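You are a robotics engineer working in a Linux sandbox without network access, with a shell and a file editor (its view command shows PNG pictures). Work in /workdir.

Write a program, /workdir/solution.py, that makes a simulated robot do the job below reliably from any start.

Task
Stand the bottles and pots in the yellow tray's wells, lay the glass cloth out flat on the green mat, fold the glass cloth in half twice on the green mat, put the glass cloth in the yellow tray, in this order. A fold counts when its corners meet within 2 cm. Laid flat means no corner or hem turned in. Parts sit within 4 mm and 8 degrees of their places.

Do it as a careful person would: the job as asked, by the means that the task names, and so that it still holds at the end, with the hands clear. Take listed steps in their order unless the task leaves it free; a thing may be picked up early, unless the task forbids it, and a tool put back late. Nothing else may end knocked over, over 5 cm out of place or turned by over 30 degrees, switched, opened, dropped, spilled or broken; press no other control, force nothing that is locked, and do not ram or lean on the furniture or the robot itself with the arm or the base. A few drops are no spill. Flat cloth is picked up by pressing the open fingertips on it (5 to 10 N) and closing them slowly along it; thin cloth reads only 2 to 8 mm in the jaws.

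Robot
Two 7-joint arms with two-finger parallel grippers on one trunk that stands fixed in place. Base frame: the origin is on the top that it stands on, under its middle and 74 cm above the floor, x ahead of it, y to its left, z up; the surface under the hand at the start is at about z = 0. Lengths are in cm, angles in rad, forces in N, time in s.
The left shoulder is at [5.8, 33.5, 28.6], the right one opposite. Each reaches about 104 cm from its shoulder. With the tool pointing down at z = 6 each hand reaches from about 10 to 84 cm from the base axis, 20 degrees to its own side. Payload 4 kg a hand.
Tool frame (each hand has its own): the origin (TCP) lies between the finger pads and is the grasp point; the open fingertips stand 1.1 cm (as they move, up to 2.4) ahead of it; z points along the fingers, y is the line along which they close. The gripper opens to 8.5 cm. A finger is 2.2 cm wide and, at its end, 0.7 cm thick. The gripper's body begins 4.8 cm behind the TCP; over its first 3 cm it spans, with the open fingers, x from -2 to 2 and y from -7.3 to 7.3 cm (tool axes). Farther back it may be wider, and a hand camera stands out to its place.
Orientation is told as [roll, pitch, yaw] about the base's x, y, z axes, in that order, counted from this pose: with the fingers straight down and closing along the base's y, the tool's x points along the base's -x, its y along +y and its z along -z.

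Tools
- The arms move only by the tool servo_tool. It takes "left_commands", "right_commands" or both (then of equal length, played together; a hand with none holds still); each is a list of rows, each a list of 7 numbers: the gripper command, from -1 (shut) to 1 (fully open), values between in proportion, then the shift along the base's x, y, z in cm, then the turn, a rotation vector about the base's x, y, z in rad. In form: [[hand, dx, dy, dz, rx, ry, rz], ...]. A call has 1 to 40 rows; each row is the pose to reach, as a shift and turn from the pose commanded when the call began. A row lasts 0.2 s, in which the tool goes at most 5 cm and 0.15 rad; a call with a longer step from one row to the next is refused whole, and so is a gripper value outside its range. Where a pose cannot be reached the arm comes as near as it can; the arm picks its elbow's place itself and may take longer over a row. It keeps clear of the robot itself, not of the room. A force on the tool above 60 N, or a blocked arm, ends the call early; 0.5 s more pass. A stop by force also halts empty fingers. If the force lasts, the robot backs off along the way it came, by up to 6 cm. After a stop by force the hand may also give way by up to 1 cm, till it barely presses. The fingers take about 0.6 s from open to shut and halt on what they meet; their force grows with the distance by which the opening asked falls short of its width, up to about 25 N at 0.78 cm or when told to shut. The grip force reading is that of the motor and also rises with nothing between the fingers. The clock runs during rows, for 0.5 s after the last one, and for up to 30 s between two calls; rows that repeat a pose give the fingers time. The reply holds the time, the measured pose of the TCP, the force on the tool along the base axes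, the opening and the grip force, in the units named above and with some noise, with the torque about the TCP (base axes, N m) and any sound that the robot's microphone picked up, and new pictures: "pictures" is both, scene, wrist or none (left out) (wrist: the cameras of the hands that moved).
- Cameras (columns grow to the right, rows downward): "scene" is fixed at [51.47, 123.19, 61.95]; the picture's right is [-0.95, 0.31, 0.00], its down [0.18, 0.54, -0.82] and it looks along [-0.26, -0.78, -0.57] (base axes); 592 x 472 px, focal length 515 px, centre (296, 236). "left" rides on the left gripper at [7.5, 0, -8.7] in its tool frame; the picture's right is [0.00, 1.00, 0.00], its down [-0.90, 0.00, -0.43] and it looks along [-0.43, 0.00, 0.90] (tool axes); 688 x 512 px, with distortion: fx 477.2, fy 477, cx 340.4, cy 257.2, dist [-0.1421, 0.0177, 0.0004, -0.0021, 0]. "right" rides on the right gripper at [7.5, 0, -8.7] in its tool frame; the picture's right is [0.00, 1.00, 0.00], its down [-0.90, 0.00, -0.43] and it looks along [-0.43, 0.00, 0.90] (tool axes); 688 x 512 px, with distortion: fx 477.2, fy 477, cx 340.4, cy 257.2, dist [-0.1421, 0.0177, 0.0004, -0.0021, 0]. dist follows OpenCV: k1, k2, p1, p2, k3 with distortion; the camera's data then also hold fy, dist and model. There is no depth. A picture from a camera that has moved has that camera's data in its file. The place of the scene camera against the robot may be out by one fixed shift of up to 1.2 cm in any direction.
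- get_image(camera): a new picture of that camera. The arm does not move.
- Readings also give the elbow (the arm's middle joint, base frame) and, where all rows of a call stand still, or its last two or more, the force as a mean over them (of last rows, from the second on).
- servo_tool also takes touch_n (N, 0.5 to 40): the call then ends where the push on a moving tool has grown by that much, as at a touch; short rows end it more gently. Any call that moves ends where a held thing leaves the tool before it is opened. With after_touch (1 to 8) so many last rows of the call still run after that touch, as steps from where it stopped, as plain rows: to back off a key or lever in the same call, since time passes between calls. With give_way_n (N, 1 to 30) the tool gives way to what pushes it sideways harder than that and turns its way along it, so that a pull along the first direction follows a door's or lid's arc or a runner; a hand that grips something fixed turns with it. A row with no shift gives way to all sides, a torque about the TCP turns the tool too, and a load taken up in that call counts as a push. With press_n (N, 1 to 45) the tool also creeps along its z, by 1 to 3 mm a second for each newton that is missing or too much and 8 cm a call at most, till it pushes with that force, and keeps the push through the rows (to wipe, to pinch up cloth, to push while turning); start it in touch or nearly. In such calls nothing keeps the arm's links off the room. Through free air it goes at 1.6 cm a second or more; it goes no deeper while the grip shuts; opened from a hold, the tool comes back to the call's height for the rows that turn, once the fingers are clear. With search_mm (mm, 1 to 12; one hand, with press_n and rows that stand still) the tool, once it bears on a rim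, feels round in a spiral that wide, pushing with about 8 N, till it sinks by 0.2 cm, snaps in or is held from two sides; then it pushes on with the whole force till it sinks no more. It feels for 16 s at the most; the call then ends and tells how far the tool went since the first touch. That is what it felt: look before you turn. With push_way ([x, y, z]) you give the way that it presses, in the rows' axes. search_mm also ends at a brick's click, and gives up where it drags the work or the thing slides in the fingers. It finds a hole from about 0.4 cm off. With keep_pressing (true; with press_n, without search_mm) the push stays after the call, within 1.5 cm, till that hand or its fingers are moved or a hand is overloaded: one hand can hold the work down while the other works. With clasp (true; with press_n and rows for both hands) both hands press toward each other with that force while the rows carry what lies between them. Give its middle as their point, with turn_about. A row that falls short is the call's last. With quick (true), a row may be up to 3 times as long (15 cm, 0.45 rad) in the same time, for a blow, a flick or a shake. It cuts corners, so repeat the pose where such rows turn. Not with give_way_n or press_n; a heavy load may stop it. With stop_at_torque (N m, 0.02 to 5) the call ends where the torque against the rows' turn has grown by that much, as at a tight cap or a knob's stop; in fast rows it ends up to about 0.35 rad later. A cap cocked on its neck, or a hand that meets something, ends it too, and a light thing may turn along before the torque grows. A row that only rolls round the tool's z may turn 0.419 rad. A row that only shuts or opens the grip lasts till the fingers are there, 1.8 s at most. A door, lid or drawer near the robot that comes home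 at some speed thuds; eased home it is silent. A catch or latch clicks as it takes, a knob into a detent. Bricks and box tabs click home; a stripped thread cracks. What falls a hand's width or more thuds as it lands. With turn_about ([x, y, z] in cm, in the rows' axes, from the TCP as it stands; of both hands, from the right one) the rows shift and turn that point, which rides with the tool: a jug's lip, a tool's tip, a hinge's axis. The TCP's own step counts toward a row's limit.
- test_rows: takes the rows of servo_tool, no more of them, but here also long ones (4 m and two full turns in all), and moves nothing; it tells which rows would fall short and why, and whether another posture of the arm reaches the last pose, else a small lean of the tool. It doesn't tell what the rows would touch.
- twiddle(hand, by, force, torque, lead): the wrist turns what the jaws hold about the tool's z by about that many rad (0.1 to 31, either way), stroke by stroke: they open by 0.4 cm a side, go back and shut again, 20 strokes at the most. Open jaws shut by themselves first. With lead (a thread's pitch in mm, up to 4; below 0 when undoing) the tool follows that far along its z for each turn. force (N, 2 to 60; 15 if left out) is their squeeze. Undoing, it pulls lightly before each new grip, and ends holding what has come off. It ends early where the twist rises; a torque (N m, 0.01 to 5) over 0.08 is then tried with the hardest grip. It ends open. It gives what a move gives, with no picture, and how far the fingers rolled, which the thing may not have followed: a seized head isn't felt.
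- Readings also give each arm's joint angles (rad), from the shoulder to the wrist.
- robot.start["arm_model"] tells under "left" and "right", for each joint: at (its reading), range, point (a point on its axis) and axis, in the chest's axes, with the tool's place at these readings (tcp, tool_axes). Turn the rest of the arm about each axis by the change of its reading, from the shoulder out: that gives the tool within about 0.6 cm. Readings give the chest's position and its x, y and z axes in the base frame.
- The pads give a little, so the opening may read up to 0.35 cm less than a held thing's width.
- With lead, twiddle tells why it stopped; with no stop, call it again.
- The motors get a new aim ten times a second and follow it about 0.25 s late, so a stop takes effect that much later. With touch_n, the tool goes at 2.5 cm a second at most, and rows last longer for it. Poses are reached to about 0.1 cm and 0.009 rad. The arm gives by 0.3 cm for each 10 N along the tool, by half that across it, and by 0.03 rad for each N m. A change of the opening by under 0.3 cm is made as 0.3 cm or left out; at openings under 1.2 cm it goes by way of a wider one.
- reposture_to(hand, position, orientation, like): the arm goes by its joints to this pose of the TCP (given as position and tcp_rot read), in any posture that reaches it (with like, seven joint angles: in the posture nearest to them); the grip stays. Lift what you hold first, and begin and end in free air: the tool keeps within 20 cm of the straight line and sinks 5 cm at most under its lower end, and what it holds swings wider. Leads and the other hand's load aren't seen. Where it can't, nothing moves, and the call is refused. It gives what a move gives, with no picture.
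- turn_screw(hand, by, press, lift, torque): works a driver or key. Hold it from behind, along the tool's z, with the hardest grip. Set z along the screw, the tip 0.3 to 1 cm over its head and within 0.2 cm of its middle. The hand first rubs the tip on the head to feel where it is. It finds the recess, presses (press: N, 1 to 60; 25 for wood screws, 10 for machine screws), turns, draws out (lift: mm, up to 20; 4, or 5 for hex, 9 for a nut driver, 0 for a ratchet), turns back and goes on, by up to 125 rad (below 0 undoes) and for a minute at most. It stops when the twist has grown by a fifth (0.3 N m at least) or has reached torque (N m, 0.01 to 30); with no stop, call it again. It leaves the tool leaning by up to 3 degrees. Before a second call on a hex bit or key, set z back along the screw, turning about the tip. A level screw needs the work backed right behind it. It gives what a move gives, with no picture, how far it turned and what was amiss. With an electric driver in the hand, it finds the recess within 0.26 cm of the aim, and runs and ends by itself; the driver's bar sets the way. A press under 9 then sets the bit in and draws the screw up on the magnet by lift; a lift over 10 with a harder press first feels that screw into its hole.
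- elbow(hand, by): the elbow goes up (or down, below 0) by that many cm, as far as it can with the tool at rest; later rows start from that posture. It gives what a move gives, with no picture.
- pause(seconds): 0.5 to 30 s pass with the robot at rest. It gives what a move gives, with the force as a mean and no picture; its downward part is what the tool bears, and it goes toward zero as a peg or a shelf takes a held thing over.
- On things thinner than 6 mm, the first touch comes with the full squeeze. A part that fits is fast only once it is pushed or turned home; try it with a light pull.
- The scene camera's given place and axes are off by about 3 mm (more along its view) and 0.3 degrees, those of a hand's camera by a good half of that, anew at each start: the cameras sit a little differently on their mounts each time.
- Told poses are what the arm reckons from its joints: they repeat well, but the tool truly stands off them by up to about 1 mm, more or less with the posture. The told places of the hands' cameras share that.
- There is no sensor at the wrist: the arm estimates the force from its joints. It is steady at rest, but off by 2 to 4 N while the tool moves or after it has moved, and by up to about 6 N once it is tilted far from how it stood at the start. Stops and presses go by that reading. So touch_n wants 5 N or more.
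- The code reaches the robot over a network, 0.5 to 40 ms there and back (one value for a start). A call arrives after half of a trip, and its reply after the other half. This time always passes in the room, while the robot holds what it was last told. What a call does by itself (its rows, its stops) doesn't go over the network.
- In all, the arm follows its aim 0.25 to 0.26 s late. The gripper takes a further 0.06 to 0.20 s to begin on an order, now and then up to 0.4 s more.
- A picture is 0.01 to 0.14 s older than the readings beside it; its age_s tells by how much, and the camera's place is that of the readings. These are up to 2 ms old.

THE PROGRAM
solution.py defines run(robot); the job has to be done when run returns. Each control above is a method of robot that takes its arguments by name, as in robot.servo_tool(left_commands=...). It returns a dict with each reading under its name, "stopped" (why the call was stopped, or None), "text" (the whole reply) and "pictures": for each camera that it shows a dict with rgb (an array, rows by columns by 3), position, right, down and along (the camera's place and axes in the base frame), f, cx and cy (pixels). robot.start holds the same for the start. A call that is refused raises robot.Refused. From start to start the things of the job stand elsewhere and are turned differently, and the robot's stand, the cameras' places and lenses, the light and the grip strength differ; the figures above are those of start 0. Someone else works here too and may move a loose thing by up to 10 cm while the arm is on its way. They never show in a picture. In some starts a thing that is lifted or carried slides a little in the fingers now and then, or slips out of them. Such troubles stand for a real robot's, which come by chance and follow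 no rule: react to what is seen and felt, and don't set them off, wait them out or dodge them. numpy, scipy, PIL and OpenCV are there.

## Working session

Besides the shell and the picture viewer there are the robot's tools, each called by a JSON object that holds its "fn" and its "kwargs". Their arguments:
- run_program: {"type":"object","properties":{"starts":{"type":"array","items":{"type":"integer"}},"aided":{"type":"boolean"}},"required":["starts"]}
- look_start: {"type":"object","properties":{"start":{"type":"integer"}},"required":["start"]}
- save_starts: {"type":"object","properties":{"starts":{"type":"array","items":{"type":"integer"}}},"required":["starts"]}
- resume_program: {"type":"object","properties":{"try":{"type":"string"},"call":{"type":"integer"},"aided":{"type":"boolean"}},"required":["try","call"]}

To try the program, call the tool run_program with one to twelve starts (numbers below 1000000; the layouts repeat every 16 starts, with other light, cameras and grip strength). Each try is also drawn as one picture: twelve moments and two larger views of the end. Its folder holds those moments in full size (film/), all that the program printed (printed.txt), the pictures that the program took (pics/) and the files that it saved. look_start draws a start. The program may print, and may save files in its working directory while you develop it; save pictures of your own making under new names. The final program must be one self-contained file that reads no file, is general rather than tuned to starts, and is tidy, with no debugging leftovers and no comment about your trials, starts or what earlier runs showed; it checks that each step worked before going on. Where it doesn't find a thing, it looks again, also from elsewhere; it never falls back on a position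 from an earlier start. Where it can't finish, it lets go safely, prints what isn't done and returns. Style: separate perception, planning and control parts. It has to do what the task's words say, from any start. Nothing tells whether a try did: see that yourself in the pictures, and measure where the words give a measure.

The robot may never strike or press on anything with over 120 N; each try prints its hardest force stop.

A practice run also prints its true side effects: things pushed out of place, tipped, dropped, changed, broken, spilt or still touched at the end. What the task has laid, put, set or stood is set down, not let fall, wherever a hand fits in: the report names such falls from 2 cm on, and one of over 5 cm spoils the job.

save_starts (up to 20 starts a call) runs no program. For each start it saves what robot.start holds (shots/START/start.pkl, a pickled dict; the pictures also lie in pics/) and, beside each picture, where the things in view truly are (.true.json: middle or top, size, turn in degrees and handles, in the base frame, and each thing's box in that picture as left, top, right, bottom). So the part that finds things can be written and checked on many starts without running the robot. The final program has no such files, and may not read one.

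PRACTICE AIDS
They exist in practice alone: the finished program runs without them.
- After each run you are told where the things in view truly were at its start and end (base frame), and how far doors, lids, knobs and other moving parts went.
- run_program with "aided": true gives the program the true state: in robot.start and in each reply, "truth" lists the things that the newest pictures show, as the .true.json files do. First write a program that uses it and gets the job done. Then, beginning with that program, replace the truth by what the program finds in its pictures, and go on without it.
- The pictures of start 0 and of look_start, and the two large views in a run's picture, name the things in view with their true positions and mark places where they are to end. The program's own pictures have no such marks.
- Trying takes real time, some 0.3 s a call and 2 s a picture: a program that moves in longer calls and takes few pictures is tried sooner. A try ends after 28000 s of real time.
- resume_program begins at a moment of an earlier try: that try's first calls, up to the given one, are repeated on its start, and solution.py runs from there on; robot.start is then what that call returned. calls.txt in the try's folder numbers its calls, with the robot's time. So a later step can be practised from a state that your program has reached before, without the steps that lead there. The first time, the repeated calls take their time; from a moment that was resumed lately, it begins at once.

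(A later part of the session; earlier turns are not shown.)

```bash
cd /workdir; cat src/40_planning*
```

```text
# ======================================================================================
# Planning: the arms, the room, and ways through it
# ======================================================================================

SAFE_HEIGHT = 20.0


def fill_box(low, high, radius):
    """Balls (rows of x, y, z, radius) that fill a box."""
    ticks = [np.linspace(a + radius, b - radius, max(1, int(np.ceil((b - a) / radius)) - 1)) for a, b in zip(low, high)]
    centres = np.stack(np.meshgrid(*ticks), -1).reshape(-1, 3)
    return np.c_[centres, np.full(len(centres), radius)]


def fill_rod(a, b, radius):
    centres = np.linspace(a, b, int(norm(np.subtract(b, a)) / 2.5) + 2)
    return np.c_[centres, np.full(len(centres), radius)]


def placed(balls, pose):
    return np.c_[pose[0] + balls[:, :3] @ pose[1].T, balls[:, 3]]


def gap_between(some, others):
    return (cdist(some[:, :3], others[:, :3]) - some[:, 3:] - others[:, 3]).min()


def finger_balls(opening):
    """The fingers and their links, in the tool frame."""
    inner, tip = opening / 2, fingertip_reach(opening)
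    one = np.vstack([fill_box((-1.15, inner - 0.05, tip - 4.0), (1.15, inner + 0.85, tip + 0.05), 0.45),
                     fill_box((-1.0, inner + 0.2, tip - 4.0), (1.0, inner + 1.6, tip - 1.6), 0.7),
                     fill_box((-1.9, inner - 0.2, tip - 6.4), (1.9, inner + 2.8, tip - 3.9), 0.9)])
    return np.vstack([one, one * [1, -1, 1, 1]])


HAND_BODY = np.vstack([fill_box((-2, -7.3, -9.0), (2, 7.3, -4.8), 1.5),
                       fill_box((3, -2.4, -12.5), (10.2, 2.4, -7.0), 1.5),
                       fill_box((3, -4.8, -20.0), (10.2, 4.8, -14.5), 2.0),
                       fill_box((-7, -2.5, -12.5), (-3, 2.5, -8.0), 1.5),
                       fill_rod((0, 0, -11.5), (0, 0, -31.0), 4.7)])


def hand_balls(pose, opening):
    return placed(np.vstack([finger_balls(opening), HAND_BODY]), pose)


class Arm:
    """The kinematics of one arm."""

    def __init__(self, start, hand):
        model = start['arm_model'][hand]
        chest, origin = np.array(start['chest axes'], float).T, np.array(start['chest position'], float)
        self.low, self.high = np.array(model['range']).T + [[0.03], [-0.03]]
        self.points = np.array(model['point']) @ chest.T + origin
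        self.pivots = np.array([unit(a) for a in model['axis']]) @ chest.T
        self.tool = (chest @ model['tcp'] + origin, nearest_rotation(chest @ np.array(model['tool_axes']).T))
        self.tool, self.points, self.pivots = self.forward(-np.array(model['at']))
        self.base = self.points[0, :2]

    def forward(self, joints):
        """The tool's pose, and a point on each joint's axis with that axis."""
        axes, shift = np.eye(3), np.zeros(3)
        points, pivots = np.zeros((7, 3)), np.zeros((7, 3))
        for i, step in enumerate(Rotation.from_rotvec(self.pivots * np.asarray(joints)[:, None]).as_matrix()):
            points[i], pivots[i] = axes @ self.points[i] + shift, axes @ self.pivots[i]
            axes = axes @ step
            shift = points[i] - axes @ self.points[i]
        return (axes @ self.tool[0] + shift, axes @ self.tool[1]), points, pivots

    def follow(self, pose, joints):
        """The joints near the given ones that reach the pose, or None."""
        joints = np.array(joints, float)
        for _ in range(15):
            (position, axes), points, pivots = self.forward(joints)
            error = np.r_[(pose[0] - position) / 30, turn_between(axes, pose[1])]
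            if norm(error) < 2e-3:
                return joints
            jacobian = np.vstack([np.cross(pivots, position - points).T / 30, pivots.T]) * [1, 1, 0.3, 1, 1, 1, 1]
            step = jacobian.T @ np.linalg.solve(jacobian @ jacobian.T + 1e-3 * np.eye(6), error)
            step[2] *= 0.3
            joints = np.clip(joints + step * min(1, 0.4 / np.abs(step).max()), self.low, self.high)
        return None

    def posture(self, pose):
        """The joints that reach the pose with the elbow at its highest, or None."""
        upper, lower = norm(self.points[3] - self.points[1]), norm(self.points[5] - self.points[3])
        span = pose[0] - pose[1][:, 2] * norm(self.tool[0] - self.points[5]) - at(self.base, self.points[1, 2])
        bend = (span @ span - upper ** 2 - lower ** 2) / (2 * upper * lower)
        if not np.cos(self.high[3]) < bend < 0.97:
            return None
        elbow = np.arccos(bend)
        shoulder = np.arctan2(norm(span[:2]), span[2]) - np.arctan2(lower * np.sin(elbow), upper + lower * bend)
        joints = np.array([heading(span) * np.sign(self.pivots[0, 2]), shoulder, 0, elbow, 0, 0, 0])
        (_, axes), _, pivots = self.forward(joints)
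        wrist = nearest_rotation(np.column_stack([np.cross(pivots[5], pivots[4]), pivots[5], pivots[4]]))
        a, b, c = Rotation.from_matrix(wrist.T @ pose[1] @ axes.T @ wrist).as_euler('ZYZ')
        if abs(a) > np.pi / 2:
            a, b, c = wrap(a + np.pi), -b, wrap(c + np.pi)
        joints[4:] = a, b, c * np.sign(pivots[6] @ pivots[4])
        if np.any(joints < self.low) or np.any(joints > self.high):
            return None
        return self.follow(pose, joints)

    def column_balls(self):
        return fill_rod(at(self.base, 1.0), at(self.base, self.points[1, 2]), 4.9)

    def link_balls(self, joints):
        points = self.forward(joints)[1]
        return np.vstack([fill_rod(points[1], points[3], 5.6), fill_rod(points[3], points[5], 5.2)])

    def balls(self, joints, opening):
        return np.vstack([self.link_balls(joints), hand_balls(self.forward(joints)[0], opening)])


class Room:
    """What is known of the bench and the things on it, as room to keep clear of."""

    def __init__(self, arms):
        self.arms = arms
        self.mat = None
        self.bench_edge = None
        self.board_votes = np.zeros(len(BOARD_PLACES))
        self.tray = None
        self.cloth = None
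        self.standing = {}   # container: (x, y, z) of its foot

    def surface(self, xy):
        return MAT_TOP if np.abs(self.mat.to_local(xy)).max() < MAT_SIDE / 2 else 0.0

    def well_foot(self, kind):
        return at(self.tray.to_base(kind.well_at), TRAY_FLOOR)

    def fixed_distance(self, p):
        """Distance from the camera pole between the arms, and from the wall and the instruction
        board behind the mat."""
        pole = segment_distance(p, (0, 0, 8), (-13, 0, 75)) - 2.2
        foot = np.maximum(segment_distance(p[..., :2], (-0.5, 0), (-10, 0)) - 5.8, p[..., 2] - 11)
        if self.mat is None:
            return np.minimum(pole, foot)
        local, z = self.mat.to_local(p), p[..., 2]
        ahead, aside = np.moveaxis(BOARD_PLACES[np.argmax(self.board_votes)].to_local(local), -1, 0)
        board = np.maximum.reduce([(ahead - 0.5) * np.sin(BOARD_SLOPE) + z * np.cos(BOARD_SLOPE),
                                   np.abs(aside) - BOARD_WIDTH / 2 - 1, z - BOARD_HEIGHT])
        return np.minimum.reduce([pole, foot, board, local[..., 0] + 48.5])

    def on_bench(self, xy):
        free = self.fixed_distance(np.concatenate([xy, np.zeros_like(xy[..., :1])], -1)) > 0
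        if self.tray is not None:
            free &= box_distance(self.tray.to_local(xy), TRAY_SIZE / 2) > 0
        return free & (xy[..., 0] < self.bench_edge)

    def cloth_ground(self, xy):
        ahead, aside = np.moveaxis(self.mat.to_local(xy), -1, 0)
        return (xy[..., 0] < self.bench_edge - 0.3) & (ahead > -MAT_SIDE / 2) & (aside < 47) & (norm(xy) > 7)

    def clearance(self, balls, skip=None):
        p, gaps = balls[:, :3], []
        if self.tray is not None:
            local = self.tray.to_local(p)
            gaps.append(np.maximum(box_distance(np.c_[local, p[:, 2]], np.r_[TRAY_SIZE / 2, TRAY_TOP - 0.6]),
                                   -box_distance(local - RECESS_AT, RECESS_SIDE / 2)))
        for kind, foot in self.standing.items():
            if kind is not skip:
                off = norm(p[:, :2] - foot[:2])
                for radius, top in ((kind.radius, kind.shoulder + 0.4), (kind.cap_radius, kind.height)):
                    gaps.append(box_distance(np.c_[off, p[:, 2] - foot[2]], (radius, top)))
        return float((np.minimum.reduce(gaps + [self.fixed_distance(p)]) - balls[:, 3]).min())

    def hand_clearance(self, pose, opening, skip=None):
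        """The gap between a hand and the room, the arms' columns included."""
        balls = hand_balls(pose, opening)
        columns = [(segment_distance(balls[:, :3], at(arm.base), at(arm.base, arm.points[1, 2])) - balls[:, 3]).min() - 6.0
                   for arm in self.arms.values()]
        return min(self.clearance(balls, skip), *columns)

    def swing_is_clear(self, hand, start, end, other_arm):
        """Whether the straight way between two postures keeps well off everything."""
        for joints in np.linspace(start, end, 3 + int(np.abs(end - start).max() / 0.15))[1:-1]:
            balls = self.arms[hand].balls(joints, OPEN)
            if self.clearance(balls) < 1.5 or (balls[:, 2] - balls[:, 3]).min() < 9 or gap_between(balls, other_arm) < 0:
                return False
        return True

    def postures_along(self, hand, poses, joints):
        """The joints at each pose in turn, or None where the arm cannot follow with its links clear."""
        arm, postures = self.arms[hand], []
        for pose in poses:
            joints = None if joints is None else arm.follow(pose, joints)
            if joints is None or abs(joints[2]) > 1.0 or self.clearance(arm.link_balls(joints)) < 2:
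                return None
            postures.append(joints)
        return postures

    def can_follow(self, hand, poses):
        return self.postures_along(hand, poses, self.arms[hand].posture(poses[0])) is not None

    def arms_apart(self, postures, opening):
        return gap_between(*(self.arms[hand].balls(postures[hand], opening) for hand in HANDS))


def between(start, end, step=3.0, step_turn=0.25):
    """Poses along the straight way from one pose to another, the first left out."""
    count = max(1, int(np.ceil(max(norm(end[0] - start[0]) / step, norm(turn_between(start[1], end[1])) / step_turn))))
    return [blend(start, end, share) for share in np.arange(1, count + 1) / count]


def through(poses):
    """Poses close together along the straight ways through the given ones."""
    return poses[:1] + [pose for leg in zip(poses, poses[1:]) for pose in between(*leg, 5.0)]


def raised(pose, by):
    return pose[0] + by * UP, pose[1]


def shifted(pose, by):
    return pose[0] + at(by), pose[1]


def backed(pose, by):
    return pose[0] - by * pose[1][:, 2], pose[1]


def at_safe_height(pose):
    return raised(pose, max(0.0, SAFE_HEIGHT - pose[0][2]))


def wrist_twist(arm, xy, yaw):
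    """A hand's yaw, counted from the middle of the wrist's range at that place."""
    return wrap(yaw - heading(xy - arm.base) - np.pi)


# ======================================================================================
# Planning: bottles and pots
# ======================================================================================

Hold = namedtuple('Hold', 'yaw lean')


def holding_pose(kind, foot, hold):
    """The tool's pose when it holds a container that stands at foot."""
    axes = hand_axes(hold.yaw, hold.lean)
    ahead = fingertip_reach(kind.grip_width) - 1.25 + 0.9 * abs(np.sin(hold.lean))
    return foot + kind.grip_height * UP - ahead * axes[:, 2], axes


def best_hold(room, hand, kind, foot, lean, opening, enough):
    """The roomiest hold with that lean on a container at foot, with its cost, or None."""
    arm, found = room.arms[hand], []
    for yaw in room.tray.yaw + np.arange(24) * np.pi / 12:
        twist, pose = abs(wrist_twist(arm, foot[:2], yaw)), holding_pose(kind, foot, Hold(yaw, lean))
        if twist < 2.5 and arm.posture(pose) is not None:
            gap = min(room.hand_clearance(backed(pose, by), opening, kind) for by in (0, 2, 5, 11))
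            if gap > 0.13 * enough:
                found.append((2 * max(0, enough - gap) + 0.3 * twist, Hold(yaw, lean)))
    for cost, hold in sorted(found):
        pose = holding_pose(kind, foot, hold)
        over = backed(pose, 11)
        if room.can_follow(hand, between(at_safe_height(over), over) + between(over, raised(pose, -0.5))):
            return cost, hold
    return None


def plan_put(room, hand, kind, goal, lean):
    return best_hold(room, hand, kind, goal, lean, kind.grip_width + 1.2, 0.8)


def plan_holds(room, hand, kind, foot, goal):
    """How to take a container, and how to hold it at its goal: (take, put, opening) or None."""
    plans = []
    for lean in (0.0, -0.25, 0.25, -0.45, 0.45, -0.6, -0.8):
        put = plan_put(room, hand, kind, goal, lean)
        for spare in (3.0, 1.6):
            opening = min(OPEN, kind.grip_width + spare)
            take = put and best_hold(room, hand, kind, foot, lean, opening, 2.0)
            if take and plan_carry(room, hand, kind, foot, take[1], goal + 4 * UP, put[1]):
                plans.append((take[0] + put[0] + 4 * abs(lean) + 0.3 * (3 - spare), take[1], put[1], opening))
                if take[0] < 0.8:
                    break
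        if plans and min(plans)[0] < 1.3 + 4 * abs(lean):
            break
    return min(plans)[1:] if plans else None


def plan_carry(room, hand, kind, start, take, end, put):
    """Poses that take an upright container round the arm's column from start to end (its foot),
    no higher than the things on the way ask for."""
    arm = room.arms[hand]
    (near, far), angles = [norm(p[:2] - arm.base) for p in (start, end)], [heading(p[:2] - arm.base) for p in (start, end)]
    twists = wrist_twist(arm, start[:2], take.yaw), wrist_twist(arm, end[:2], put.yaw)
    count = int(max(abs(angles[1] - angles[0]) * 35 + abs(far - near), 14 * abs(twists[1] - twists[0])) / 2.5) + 3
    for bulge in (0, 6, 12, 20):
        spots, holds, heights = [], [], []
        for s in np.linspace(0, 1, count):
            angle = angles[0] + s * (angles[1] - angles[0])
            spots.append(arm.base + direction(angle) * (near + s * (far - near) + bulge * np.sin(np.pi * s) ** 0.7))
            holds.append(Hold(angle + np.pi + twists[0] + s * (twists[1] - twists[0]), take.lean))
            for z in np.arange(1.5, 16):
                foot = at(spots[-1], z)
                load = np.c_[np.linspace(foot, foot + kind.height * UP, 4) + kind.radius * UP, np.full(4, kind.radius)]
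                load[0] = (*(foot + 0.6 * kind.radius * UP), 1.2 * kind.radius)
                over_cloth = room.cloth is not None and z < 7.5 and room.cloth.distance(spots[-1]) < 3 + kind.radius
                if not over_cloth and room.clearance(load, kind) > 0.4 and \
                        room.hand_clearance(holding_pose(kind, foot, holds[-1]), kind.grip_width, kind) > 1.0:
                    break
            heights.append(z)
        heights = [max(h - 1.5 * max(0, abs(i - k) - 1) for k, h in enumerate(heights)) for i in range(count)]
        heights[-1] = max(heights[-1], end[2])
        poses = [holding_pose(kind, at(xy, z), hold) for xy, z, hold in zip(spots, heights, holds)]
        if room.can_follow(hand, poses):
            return poses
    return None
```

```bash
cd /workdir/dev; cat harness.py xlib.py t_full.py t_var.py build.sh lg.py pv.py sv.py fl.sh
```

```text
# ---------------------------------------------------------------- development harness
import builtins as _bi, time as _time, traceback as _tb, pickle as _pk
np.set_printoptions(precision=2, suppress=True, linewidth=200)
_LOG = open('log.txt', 'a'); _T0 = _time.time(); _S = {'t': 0, 'n': 0, 'truth': {}, 'k': 0}
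def log(*a):
    _bi.print('[%3d %.0f/%.0f]' % (_S['n'], _S['t'], _time.time() - _T0), *a, file=_LOG, flush=True)
_ARM = {'left': {'at': [-0.42132, 0.4482, 0.39008, 1.32279, -0.16773, 1.40237, -2.33717], 'range': [[-3.05433, 3.05433], [-2.19911, 2.19911], [-3.05433, 3.05433], [0.03491, 2.53073], [-3.05433, 3.05433], [-2.04204, 2.04204], [-3.05433, 3.05433]], 'point': [[6.0, 33.0, -12.83], [5.78, 33.49, 0.0], [13.84, 37.8, 18.96], [22.6, 41.08, 37.82], [37.29, 55.44, 34.23], [44.55, 62.95, 32.46], [44.56, 62.94, 15.71]], 'axis': [[0.0, 0.0, -1.0], [-0.409, 0.9125, 0.0], [0.3954, 0.1772, 0.9012], [-0.6909, 0.7039, 0.1648], [0.6837, 0.7103, -0.1672], [-0.7204, 0.6935, 0.0002], [0.0001, 0.0004, -1.0]], 'slides': [False, False, False, False, False, False, False], 'tcp': [44.56, 62.95, 1.51], 'tool_axes': [[-1.0, 0.0001, -0.0001], [0.0001, 1.0, 0.0004], [0.0001, 0.0004, -1.0]]}, 'right': {'at': [0.8861, 0.40108, 0.05637, 1.23325, -0.02129, 1.50639, 2.30872], 'range': [[-3.05433, 3.05433], [-2.19911, 2.19911], [-3.05433, 3.05433], [0.03491, 2.53073], [-3.05433, 3.05433], [-2.04204, 2.04204], [-3.05433, 3.05433]], 'point': [[6.0, -33.0, -12.83], [6.42, -33.34, 0.0], [12.11, -27.38, 19.37], [16.83, -20.59, 38.73], [30.35, -4.77, 37.4], [37.45, 3.06, 36.73], [37.47, 3.08, 19.99]], 'axis': [[0.0, 0.0, 1.0], [-0.7746, 0.6325, 0.0], [-0.2469, -0.3024, -0.9206], [-0.7405, 0.6717, -0.022], [-0.6715, -0.7383, 0.063], [-0.7398, 0.6728, -0.0008], [-0.0016, -0.0005, 1.0]], 'slides': [False, False, False, False, False, False, False], 'tcp': [37.49, 3.09, 5.78], 'tool_axes': [[-1.0, 0.0002, -0.0016], [0.0002, 1.0, 0.0005], [0.0016, 0.0005, -1.0]]}}
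class Spy:
    def __init__(self, robot):
        self.r = robot; self.start = robot.start; self.Refused = robot.Refused
        self.note(robot.start)
        _S['key'] = round(truth('hardener bottle').get('centre', [0, 0])[1] * 10)
        self.resumed = robot.start.get('time', 0) > 1
        if 'arm_model' not in self.start: self.start = dict(self.start, arm_model=_ARM)
    def note(self, r):
        _S['t'] = r.get('time', _S['t'])
        if 'left_joint angles' in r: _S['joints'] = r['left_joint angles'], r['right_joint angles']
        if isinstance(r.get('truth'), list):
            for t in r['truth']:
                _S['truth'][t['name'] + ('_top' if 'top' in t else '')] = t
    def __getattr__(self, name):
        def call(**kw):
            try:
                r = getattr(self.r, name)(**kw)
            except self.r.Refused as e:
                log('REFUSED', name, e, kw if name != 'servo_tool' else '', _S.get('joints')); raise
            if name != 'test_rows': _S['n'] += 1
            self.note(r)
            extra = [l for l in r['text'].split('\n') if any(w in l for w in ('reach', 'sound', 'heard', 'left the', 'search', 'felt', 'slid', 'slip'))]
            if r.get('stopped') or extra:
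                log('  .', name, str(r.get('stopped'))[:95], ' | '.join(extra)[:200], r.get('left_position'), r.get('right_position'))
            return r
        return call
def truth(name):
    return _S['truth'].get(name, {})
def _short(v):
    if isinstance(v, Container): return v.name
    if isinstance(v, Frame): return 'F(%s %.3f)' % (v.origin, v.yaw)
    if isinstance(v, View): return 'view'
    if callable(v): return 'f'
    if isinstance(v, Cloth): return 'cloth'
    if isinstance(v, np.ndarray): return str(v) if v.size < 9 else 'arr'
    if isinstance(v, (float, np.floating)): return '%.2f' % v
    if isinstance(v, (tuple, list, set)): return '(' + ', '.join(_short(x) for x in list(v)[:6]) + ')'
    if isinstance(v, dict): return '{' + ', '.join('%s: %s' % (_short(k), _short(x)) for k, x in v.items()) + '}'
    return str(v)[:100]
def trace(owner, name, skip=0, after=None):
    f = owner[name] if isinstance(owner, dict) else getattr(owner, name)
    def g(*a, **k):
        try:
            r = f(*a, **k)
        except Trouble as e:
            log(name, 'TROUBLE', e); raise
        log(name, _short(a[skip:]), '->', _short(r), after(a, r) if after else '')
        return r
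    if isinstance(owner, dict): owner[name] = g
    else: setattr(owner, name, g)
_look = Rig.look
def _spy_look(self, hand, target=None):
    v = _look(self, hand, target)
    _S['k'] += 1; v.k = _S['k']
    ok, clear = cv2.imencode('.png', v.clear)
    ok, rgb = cv2.imencode('.png', v.rgb)
    _pk.dump(dict(rgb=rgb, clear=clear, axes=v.axes, eye=v.eye, focal=v.focal, centre=v.centre, dist=v.dist, mat_colour=self.mat_colour[hand], n=_S['n'], hand=hand,
                  truth=dict(_S['truth']), poses={h: self.pose(h) for h in HANDS}, openings={h: self.opening(h) for h in HANDS}, mat=self.room.mat and (self.room.mat.origin, self.room.mat.yaw), edge=self.room.bench_edge), open('v%03d.pkl' % v.k, 'wb'))
    return v
Rig.look = _spy_look
G = globals()
for n in ('find_mat', 'find_tray', 'mount_error_from'): trace(G, n, 1)
trace(G, 'plan_holds', 1)
for n in ('take', 'insert', 'put_aside', 'bring_out'):
    trace(Packer, n, 1, lambda a, r: (a[0].rig.opening('left'), a[0].rig.pose('left')[0], [(truth(k.name).get('centre'), truth(k.name).get('tilt')) for k in a if isinstance(k, Container)]))
def cloth_truth():
    t = truth('glass cloth'); return (t.get('lies_open'), t.get('own_corners'))
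trace(Folder, 'look_at_cloth', 1, lambda a, r: ('v%d' % _S['k'], int(r.area), len(r.corners), _short(tuple(r.as_rectangle(a[0].room.bench_edge))[:2] + tuple(r.as_rectangle(a[0].room.bench_edge))[3:]), cloth_truth()))
trace(Folder, 'look_closely', 3, lambda a, r: 'v%d' % _S['k'])
_plan_lay = plan_lay
def plan_lay(room, pickup, goals, descent):
    t = _time.time(); r = _plan_lay(room, pickup, goals, descent)
    log('PICKUP', pickup.name.replace(' ', '_'), bool(r), [g[0].xy for g in pickup.grips], r and _short(r[1]), '%.1fs' % (_time.time() - t))
    return r
def snap(rig, hand, tag):
    rig.look(hand)
    log('SNAP', 'v%d' % _S['k'], tag, rig.opening(hand), rig.pose(hand)[0], cloth_truth())
_perform = Folder.perform
def _spy_perform(self, plan, *a, **k):
    if plan: log('PERFORM', {h: (_short(p.grip.xy), _short(p.hold), _short(p.poses[-1][0]), _short(p.poses[-1][1][:2, 2])) for h, p in plan[0].items()})
    return _perform(self, plan, *a, **k)
Folder.perform = _spy_perform
_pinch = Folder.pinch
def _spy_pinch(self, parts):
    try: return _pinch(self, parts)
    finally:
        log('PINCH', [self.rig.opening(h) for h in parts])
        if SNAPS:
            for h in parts: snap(self.rig, h, 'pinched-' + h[0])
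Folder.pinch = _spy_pinch
_unpinch = Folder.unpinch
def _spy_unpinch(self, parts):
    if SNAPS:
        for h in parts: snap(self.rig, h, 'landed-' + h[0])
    _unpinch(self, parts)
Folder.unpinch = _spy_unpinch
_persist = persist
def print(*a): log('TROUBLE' if 'done' not in str(a[0]) else 'NOTE', *a)
def persist(step, recover, tries):
    if step.__qualname__.startswith('Folder'): log('BEGUN'); tries = CLOTH_TRIES
    return _persist(step, recover, tries)
CLOTH_TRIES = 40
_run = run
def run(robot):
    try: _run(Spy(robot))
    except Exception: log(_tb.format_exc())
trace(Scout, 'check_wells', 1, lambda a, r: (len(a[0].packed), [(truth(k.name).get('centre'), truth(k.name).get('tilt')) for k in CONTAINERS]))
def resumed(robot, mat, mount=(0, 0, 0)):
    spy = Spy(robot); scout = Scout(Rig(spy)); room = scout.room
    room.mat = Frame(np.array(mat, float), 0); room.bench_edge = mat[0] + 24; room.tray = Frame(np.array(mat) + [5, 34.5], 0)
    room.board_votes[[i for i, p in enumerate(BOARD_PLACES) if abs(p.origin[0] + 26.1) < .3 and p.origin[1] == 2 and p.yaw == 0][0]] = 1
    scout.packed = set(CONTAINERS)
    for k in CONTAINERS: room.standing[k] = room.well_foot(k)
    scout.rig.mount_error['left'] = np.r_[mount, 0, 0, 0][:6]
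    log('BEGUN')
    return scout

def gaps():
    c = np.array(truth('glass cloth').get('own_corners', np.zeros((4, 3))))
    return np.sort(cdist(c, c)[np.triu_indices(4, 1)]), c[:, 2]
_let_go = Folder.let_go
def _spy_let_go(self, hands):
    _let_go(self, hands)
    if SNAPS:
        for h in hands: snap(self.rig, h, 'risen-' + h[0])
Folder.let_go = _spy_let_go
SNAPS = False
trace(Folder, 'folds_seen', 9, lambda a, r: 'gaps %s z %s' % gaps())

_iron = Folder.iron
def _spy_iron(self, parts):
    log('IRON', {h: (_short(p.grip.xy), _short(p.hold)) for h, p in parts.items()}); _iron(self, parts)
Folder.iron = _spy_iron
import os as _os, re as _re
_m = _re.search(r'start(\d+)', _os.getcwd()); START = int(_m.group(1)) if _m else -1

_slide = Folder.slide
def _spy_slide(self, parts):
    if parts: log('SLIDE', {h: (_short(p.grip.xy), _short(p.hold), _short(p.poses[-1][0])) for h, p in parts.items()})
    _slide(self, parts)
Folder.slide = _spy_slide
_ease = Rig.ease
def _spy_ease(self, goals, opening):
    def pics(tag):
        for h in goals: state(self, tag + '-' + h[0], h)
    if SNAPS: pics('before%.0f' % opening)
    r = _ease(self, goals, opening); log('EASE', opening, [self.opening(h) for h in goals])
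    if SNAPS: pics('after%.0f' % opening)
    return r
Rig.ease = _spy_ease
def corners(rig, tag='', hand='left'):
    rig.look(hand)
    c = np.array(truth('glass cloth')['own_corners'])
    log('SNAP', 'v%d' % _S['k'], tag or '-', rig.opening(hand), ' '.join('(%.1f,%.1f,%.1f)' % tuple(p) for p in c))
    return c
def scene(rig, tag):
    cv2.imwrite('scene_%s.png' % tag, rig.robot.get_image(camera='scene')['pictures']['scene']['rgb'][..., ::-1])
def do_cloth(folder, n, strict=False):
    if strict: folder.spread = lambda cloth: 1 / 0
    for k in range(n):
        try:
            if folder.advance(): log('DONE'); return
        except Trouble as e:
            log('TROUBLE', e)
    folder.look_at_cloth()
def variant(n, name='q'):
    import random
    try:
        p = '/workdir/dev/queue_' + name
        k = len(open(p).read()); open(p, 'a').write('x'); log('NOTE queue', k)
    except Exception as e:
        k = random.SystemRandom().randrange(n); log('NOTE random', k, e)
    return k % n
def side_camera(rig, xy=(36, 5), yaw=np.pi / 2, z=12):
    axes = np.column_stack([UP, np.cross(at(direction(yaw)), UP), at(direction(yaw))])
    rig.travel('right', (at(xy, z), axes))
def state(rig, tag, hand='right'):
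    rig.look(hand); c = np.array(truth('glass cloth')['own_corners'])
    log('SNAP', 'v%d' % _S['k'], tag, '%.2f' % rig.opening('left'), 'gap %.1f' % gaps()[0][-1], ' '.join('(%.1f,%.1f,%.1f)' % tuple(p) for p in c))
def filmed(f, every):
    follow = f.follow
    def g(paths, speed):
        n = len(next(iter(paths.values())))
        marks = sorted(set([int(round(s * n)) for s in every] + [0, n]))
        for a, b in zip(marks, marks[1:]):
            follow({h: p[a:b] for h, p in paths.items()}, speed); state(f.rig, 'way%d' % b)
    f.follow = g
def tb(rig, tag, T, hand='right'):
    rig.look(hand); c = np.array(truth('glass cloth')['own_corners']); B = [i for i in range(4) if i not in T]
    log('SNAP', 'v%d' % _S['k'], tag, 'gap %.1f' % gaps()[0][-1], 'T-B', c[T].mean(0) - c[B].mean(0), 'pairs %.1f %.1f' % (norm(c[T[0]] - c[T[1]]), norm(c[B[0]] - c[B[1]])), ' '.join('(%.1f,%.1f,%.1f)' % tuple(p) for p in c))
MATS = {0: (23.5, 43), 1: (23.5, 38), 5: (23.5, 38), 8: (23.5, 33), 10: (18.5, 38)}
def begin(robot):
    scout = resumed(robot, MATS.get(START % 16, (23.5, 43)), (0, 0.1, -0.1)); f = Folder(scout)
    return f, f.rig, f.room
def cs(): return np.array(truth('glass cloth')['own_corners'])
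def both(rig, tag): state(rig, tag, 'left'); state(rig, tag, 'right')
def watcher(rig, xy=(52, 13), a=2.05, z=6):
    rig.travel('right', (at(xy, z), np.column_stack([UP, np.cross(at(direction(a)), UP), at(direction(a))])))
def aimed(u, elevation, side=1):
    """fingers along heading u and down by elevation; camera to the left (side 1) or right of u"""
    z = at(direction(u) * np.cos(elevation), -np.sin(elevation)); x = side * at(left_of(direction(u)))
    return np.column_stack([x, np.cross(z, x), z])
def tips_at(spot, axes, opening=0.0): return np.asarray(spot, float) - fingertip_reach(opening) * axes[:, 2], axes
def slerp(a, b, s): return Rotation.from_rotvec(s * turn_between(a, b)).as_matrix() @ a
def swivel(f, pivot, press_at, closing, angle, opening=6.0, force=4):
    rig, room = f.rig, f.room
    _, grip, hold = min(pinch_holds(room, 'left', [Grip(press_at, closing, opening, 0.0, None)]), key=lambda o: o[0] + abs(wrist_twist(room.arms['left'], press_at, o[2].yaw + angle / 2)) * 0.1)
    down = pinching_pose(room, grip, hold)
    rig.travel('left', raised(down, 4), opening); rig.try_move({'left': [raised(down, 0.6)]}, speed=5, touch_n=8)
    p, a = rig.aim['left']; c = at(pivot, p[2])
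    rig.send({'left': [((c + turn(UP, s * angle) @ (p - c), turn(UP, s * angle) @ a), opening) for s in np.r_[0, 0, 0, np.linspace(0, 1, 14), 1]]}, press_n=force, push_way=[0, 0, -1])
    rig.move({'left': [raised(rig.aim['left'], 5)]}, speed=8)
def drag(f, press_at, closing, legs, opening=7.0, force=8):
    """legs: [(xy, angle)] of the press point"""
    rig, room = f.rig, f.room
    _, grip, hold = min(pinch_holds(room, 'left', [Grip(press_at, closing, opening, 0.0, None)]), key=lambda o: o[0] + abs(wrist_twist(room.arms['left'], press_at, o[2].yaw + legs[-1][1] / 2)) * 0.3)
    down = pinching_pose(room, grip, hold)
    rig.travel('left', raised(down, 4), opening); rig.try_move({'left': [raised(down, 0.6)]}, speed=5, touch_n=8)
    keys = np.array([[*press_at, 0]] + [[*xy, a] for xy, a in legs])
    steps = np.vstack([keys[:1]] * 3 + [np.linspace(a, b, 2 + int(max(norm(b[:2] - a[:2]) / 1.0, abs(b[2] - a[2]) / 0.08)))[1:] for a, b in zip(keys, keys[1:])] + [keys[-1:]])
    p, a = rig.aim['left']; pass
    rig.send({'left': [((at(s[:2], p[2]) + turn(UP, s[2]) @ at(p[:2] - press_at), turn(UP, s[2]) @ a), opening) for s in steps]}, press_n=force, push_way=[0, 0, -1])
    rig.move({'left': [raised(rig.aim['left'], 5)]}, speed=8)
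CLOTH_TRIES = 10
CLOTH_TRIES = 15
def _vary():
    global OVER_EDGE
    OVER_EDGE = variant(3) != 0
    log('NOTE edge', OVER_EDGE)
_advance = Folder.advance
def _adv(self):
    if not hasattr(self, 'varied'): self.varied = True; _vary()
    return _advance(self)
_adv.__qualname__ = 'Folder.advance'
Folder.advance = _adv
_fs = Folder.folds_seen
def _fs2(self, shape):
    if self.folds > 0 and norm(shape.frame.origin - self.room.tray.origin) > 12:
        c = np.array(truth('glass cloth')['own_corners']); log('FOLDED', self.folds, gaps()[0], c.tolist())
        try: self.scout.overview(shape.frame.origin, 30, 0.3); state(self.rig, 'close%d' % self.folds, 'left')
        except Trouble: pass
    return _fs(self, shape)
Folder.folds_seen = _fs2
#!/bin/bash
cd /workdir
if [ -z "$1" ]; then cat src/*.py > solution.py; else cat src/*.py dev/harness.py dev/xlib.py dev/$1.py > solution.py; fi
cat src/*.py > dev/sol.py
python3 -m py_compile solution.py && python3 dev/fake.py | grep -v '\[\]$' | grep -v "\['STEP', 'yaw'\]" | cut -c1-200; date
"""lg.py pattern: compact log"""
import sys,glob,re
for run in sorted(glob.glob('/workdir/runs/'+sys.argv[1]),key=lambda r:(r.split('start')[0],int(r.split('start')[-1]))):
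    out=[];on=False
    for l in open(run+'/log.txt'):
        b=l.split('] ',1)[-1].strip()
        if 'BEGUN' in l: on=True; out.append('|begun %s|'%l[1:l.index(']')].strip()); continue
        if b.startswith('look_at_cloth') and '->' in b:
            m=re.search(r"'v(\d+)', (\d+), (\d+)",b); t=re.search(r"\((\d[\d.]*|None), \[\[",b); s=re.search(r"\), \[\s*([\d.]+)\s+([\d.]+)\s*\], ([\d.]+), \[?([^\])]*)\]?\)",b)
            out.append('\n  v%s A%s c%s'%m.groups()+(' %.1fx%.1f m%.1f b'%tuple(map(float,s.groups()[:3]))+'/'.join('%.1f'%float(x) for x in s.group(4).split()) if s and float(s.group(3))<2.5 else '')+(' '+t.group(1) if t and '-t' in sys.argv else ''))
        elif b.startswith('PICKUP'): w=b.split(); out.append(w[1] if w[2]=='True' else '(%s)'%w[1][0])
        elif b.startswith('PERFORM'): out.append(''.join(h[0] for h in ('left','right') if "'"+h+"'" in b))
        elif b.startswith('IRON'): out.append('iron-'+b[7]+re.sub(r'\s+',' ',b.split("'")[3]))
        elif b.startswith('PINCH'): out.append(b[6:].replace(' ',''))
        elif b.startswith('folds_seen') and '-> None' not in b:
            g=re.search(r'-> (\d) gaps \[([^\]]*)\]',b); n=int(g.group(1)); v=[float(x) for x in g.group(2).split()]
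            out.append('F%d'%n+('<%s>'%','.join('%.1f'%x for x in (v[:2] if n==1 else v[-1:])) if n else ''))
        elif b.startswith('TROUBLE'): out.append('!'+b[8:60].replace('; looking again',''))
        elif b.startswith('. '):
            if on or 'force on the tool' not in b: out.append('STOP(%s)'%re.sub(r'servo_tool|stopped in row \d+|None|the ','',b[2:110]).strip()[:60])
        elif b.startswith('REFUSED'): out.append('REF')
        elif b.startswith(('FLAT','NOTE')) or not l.startswith('['): out.append(re.sub(r'\s+',' ',b)[:150])
    print(run.split('/')[-1],' '.join(out), l[:l.index(']')+1] if l.startswith('[') else '')
"""pv.py cols scale run k... : whole pictures with true corners"""
from util import *
from fe import *
import sys
ims=[]
for a in sys.argv[3:]:
    if not a.isdigit(): run=a; continue
    k=int(a); v=loadview('../runs/%s/v%03d.pkl'%(run,k)); im=v.rgb.copy()
    C=v.d['truth'].get('glass cloth',{}).get('own_corners',[])
    for i,q in enumerate(C):
        p=tuple(int(a) for a in v.project(np.array(q))); cv2.drawMarker(im,p,(255,0,0),cv2.MARKER_CROSS,10,1); cv2.putText(im,str(i),p,0,0.5,(255,0,0),1)
    if v.eye[2]>40 and len(C):
        c=v.project(np.array(v.d['truth']['glass cloth'].get('centre',np.mean(C,0)))).astype(int); im=np.pad(im,((200,200),(200,200),(0,0)))[c[1]+200-128:c[1]+200+128,c[0]+200-172:c[0]+200+172]; im=cv2.resize(im,None,fx=2,fy=2)
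    im=cv2.resize(im,None,fx=float(sys.argv[2]),fy=float(sys.argv[2]),interpolation=cv2.INTER_AREA); cv2.putText(im,'%s v%d'%(run.split('start')[-1],k),(3,13),0,0.45,(255,0,0),1); ims.append(im)
save(tile(ims,int(sys.argv[1])))
"""sv.py cols size run[:a,b]...: crops round the cloth of every SNAP, with true corners"""
from util import *
from fe import *
import sys,re
cols,S=int(sys.argv[1]),int(sys.argv[2]); ims=[]
for pat in sys.argv[3:]:
  sel=slice(None)
  if ':' in pat: pat,sel=pat.split(':'); sel=slice(*[int(a) if a else None for a in sel.split(',')])
  for run in sorted(glob.glob('/workdir/runs/'+pat+'*')):
    for k,tag in re.findall(r"SNAP v(\d+) (\S+)",open(run+'/log.txt').read())[sel]:
        v=loadview(run+'/v%03d.pkl'%int(k)); t=v.d['truth']['glass cloth']; C=np.array(t['own_corners']); M=np.array(t['centre'])
        c=v.project(M).astype(int); r=int(min(256,13*477/norm(M-v.eye))); c=np.clip(c,[r,r*3//4],[688-r,512-r*3//4])
        im=np.clip(255*(v.rgb/255.)**1.8*1.05,0,255).astype(np.uint8)
        for j,p in enumerate(v.project(C)): cv2.drawMarker(im,tuple(int(x) for x in p),(255,0,0),cv2.MARKER_CROSS,6,1)
        im=cv2.resize(im[c[1]-r*3//4:c[1]+r*3//4,c[0]-r:c[0]+r],(S,S*3//4),interpolation=cv2.INTER_AREA)
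        cv2.putText(im,'%s v%s %s'%(run.split('/')[-1][:3],k,tag),(3,13),0,0.45,(255,0,0),1); ims.append(im)
save(tile(ims,cols))
#!/bin/bash
# fl.sh run cols scale [sed selection]: film of the SNAPs
cd /workdir/dev; grep "SNAP\|Trace\|Error\|TROUBLE\|GAPS" ../runs/$1/log.txt | cut -d']' -f2- | cut -c1-170 | awk '{k=$3; if (k!=p || $1!="SNAP") print; p=k}'
python3 pv.py $2 $3 $1 $(grep -o "SNAP v[0-9]*" ../runs/$1/log.txt | sed 's/SNAP v//' | sed -n "${4:-p}")
```

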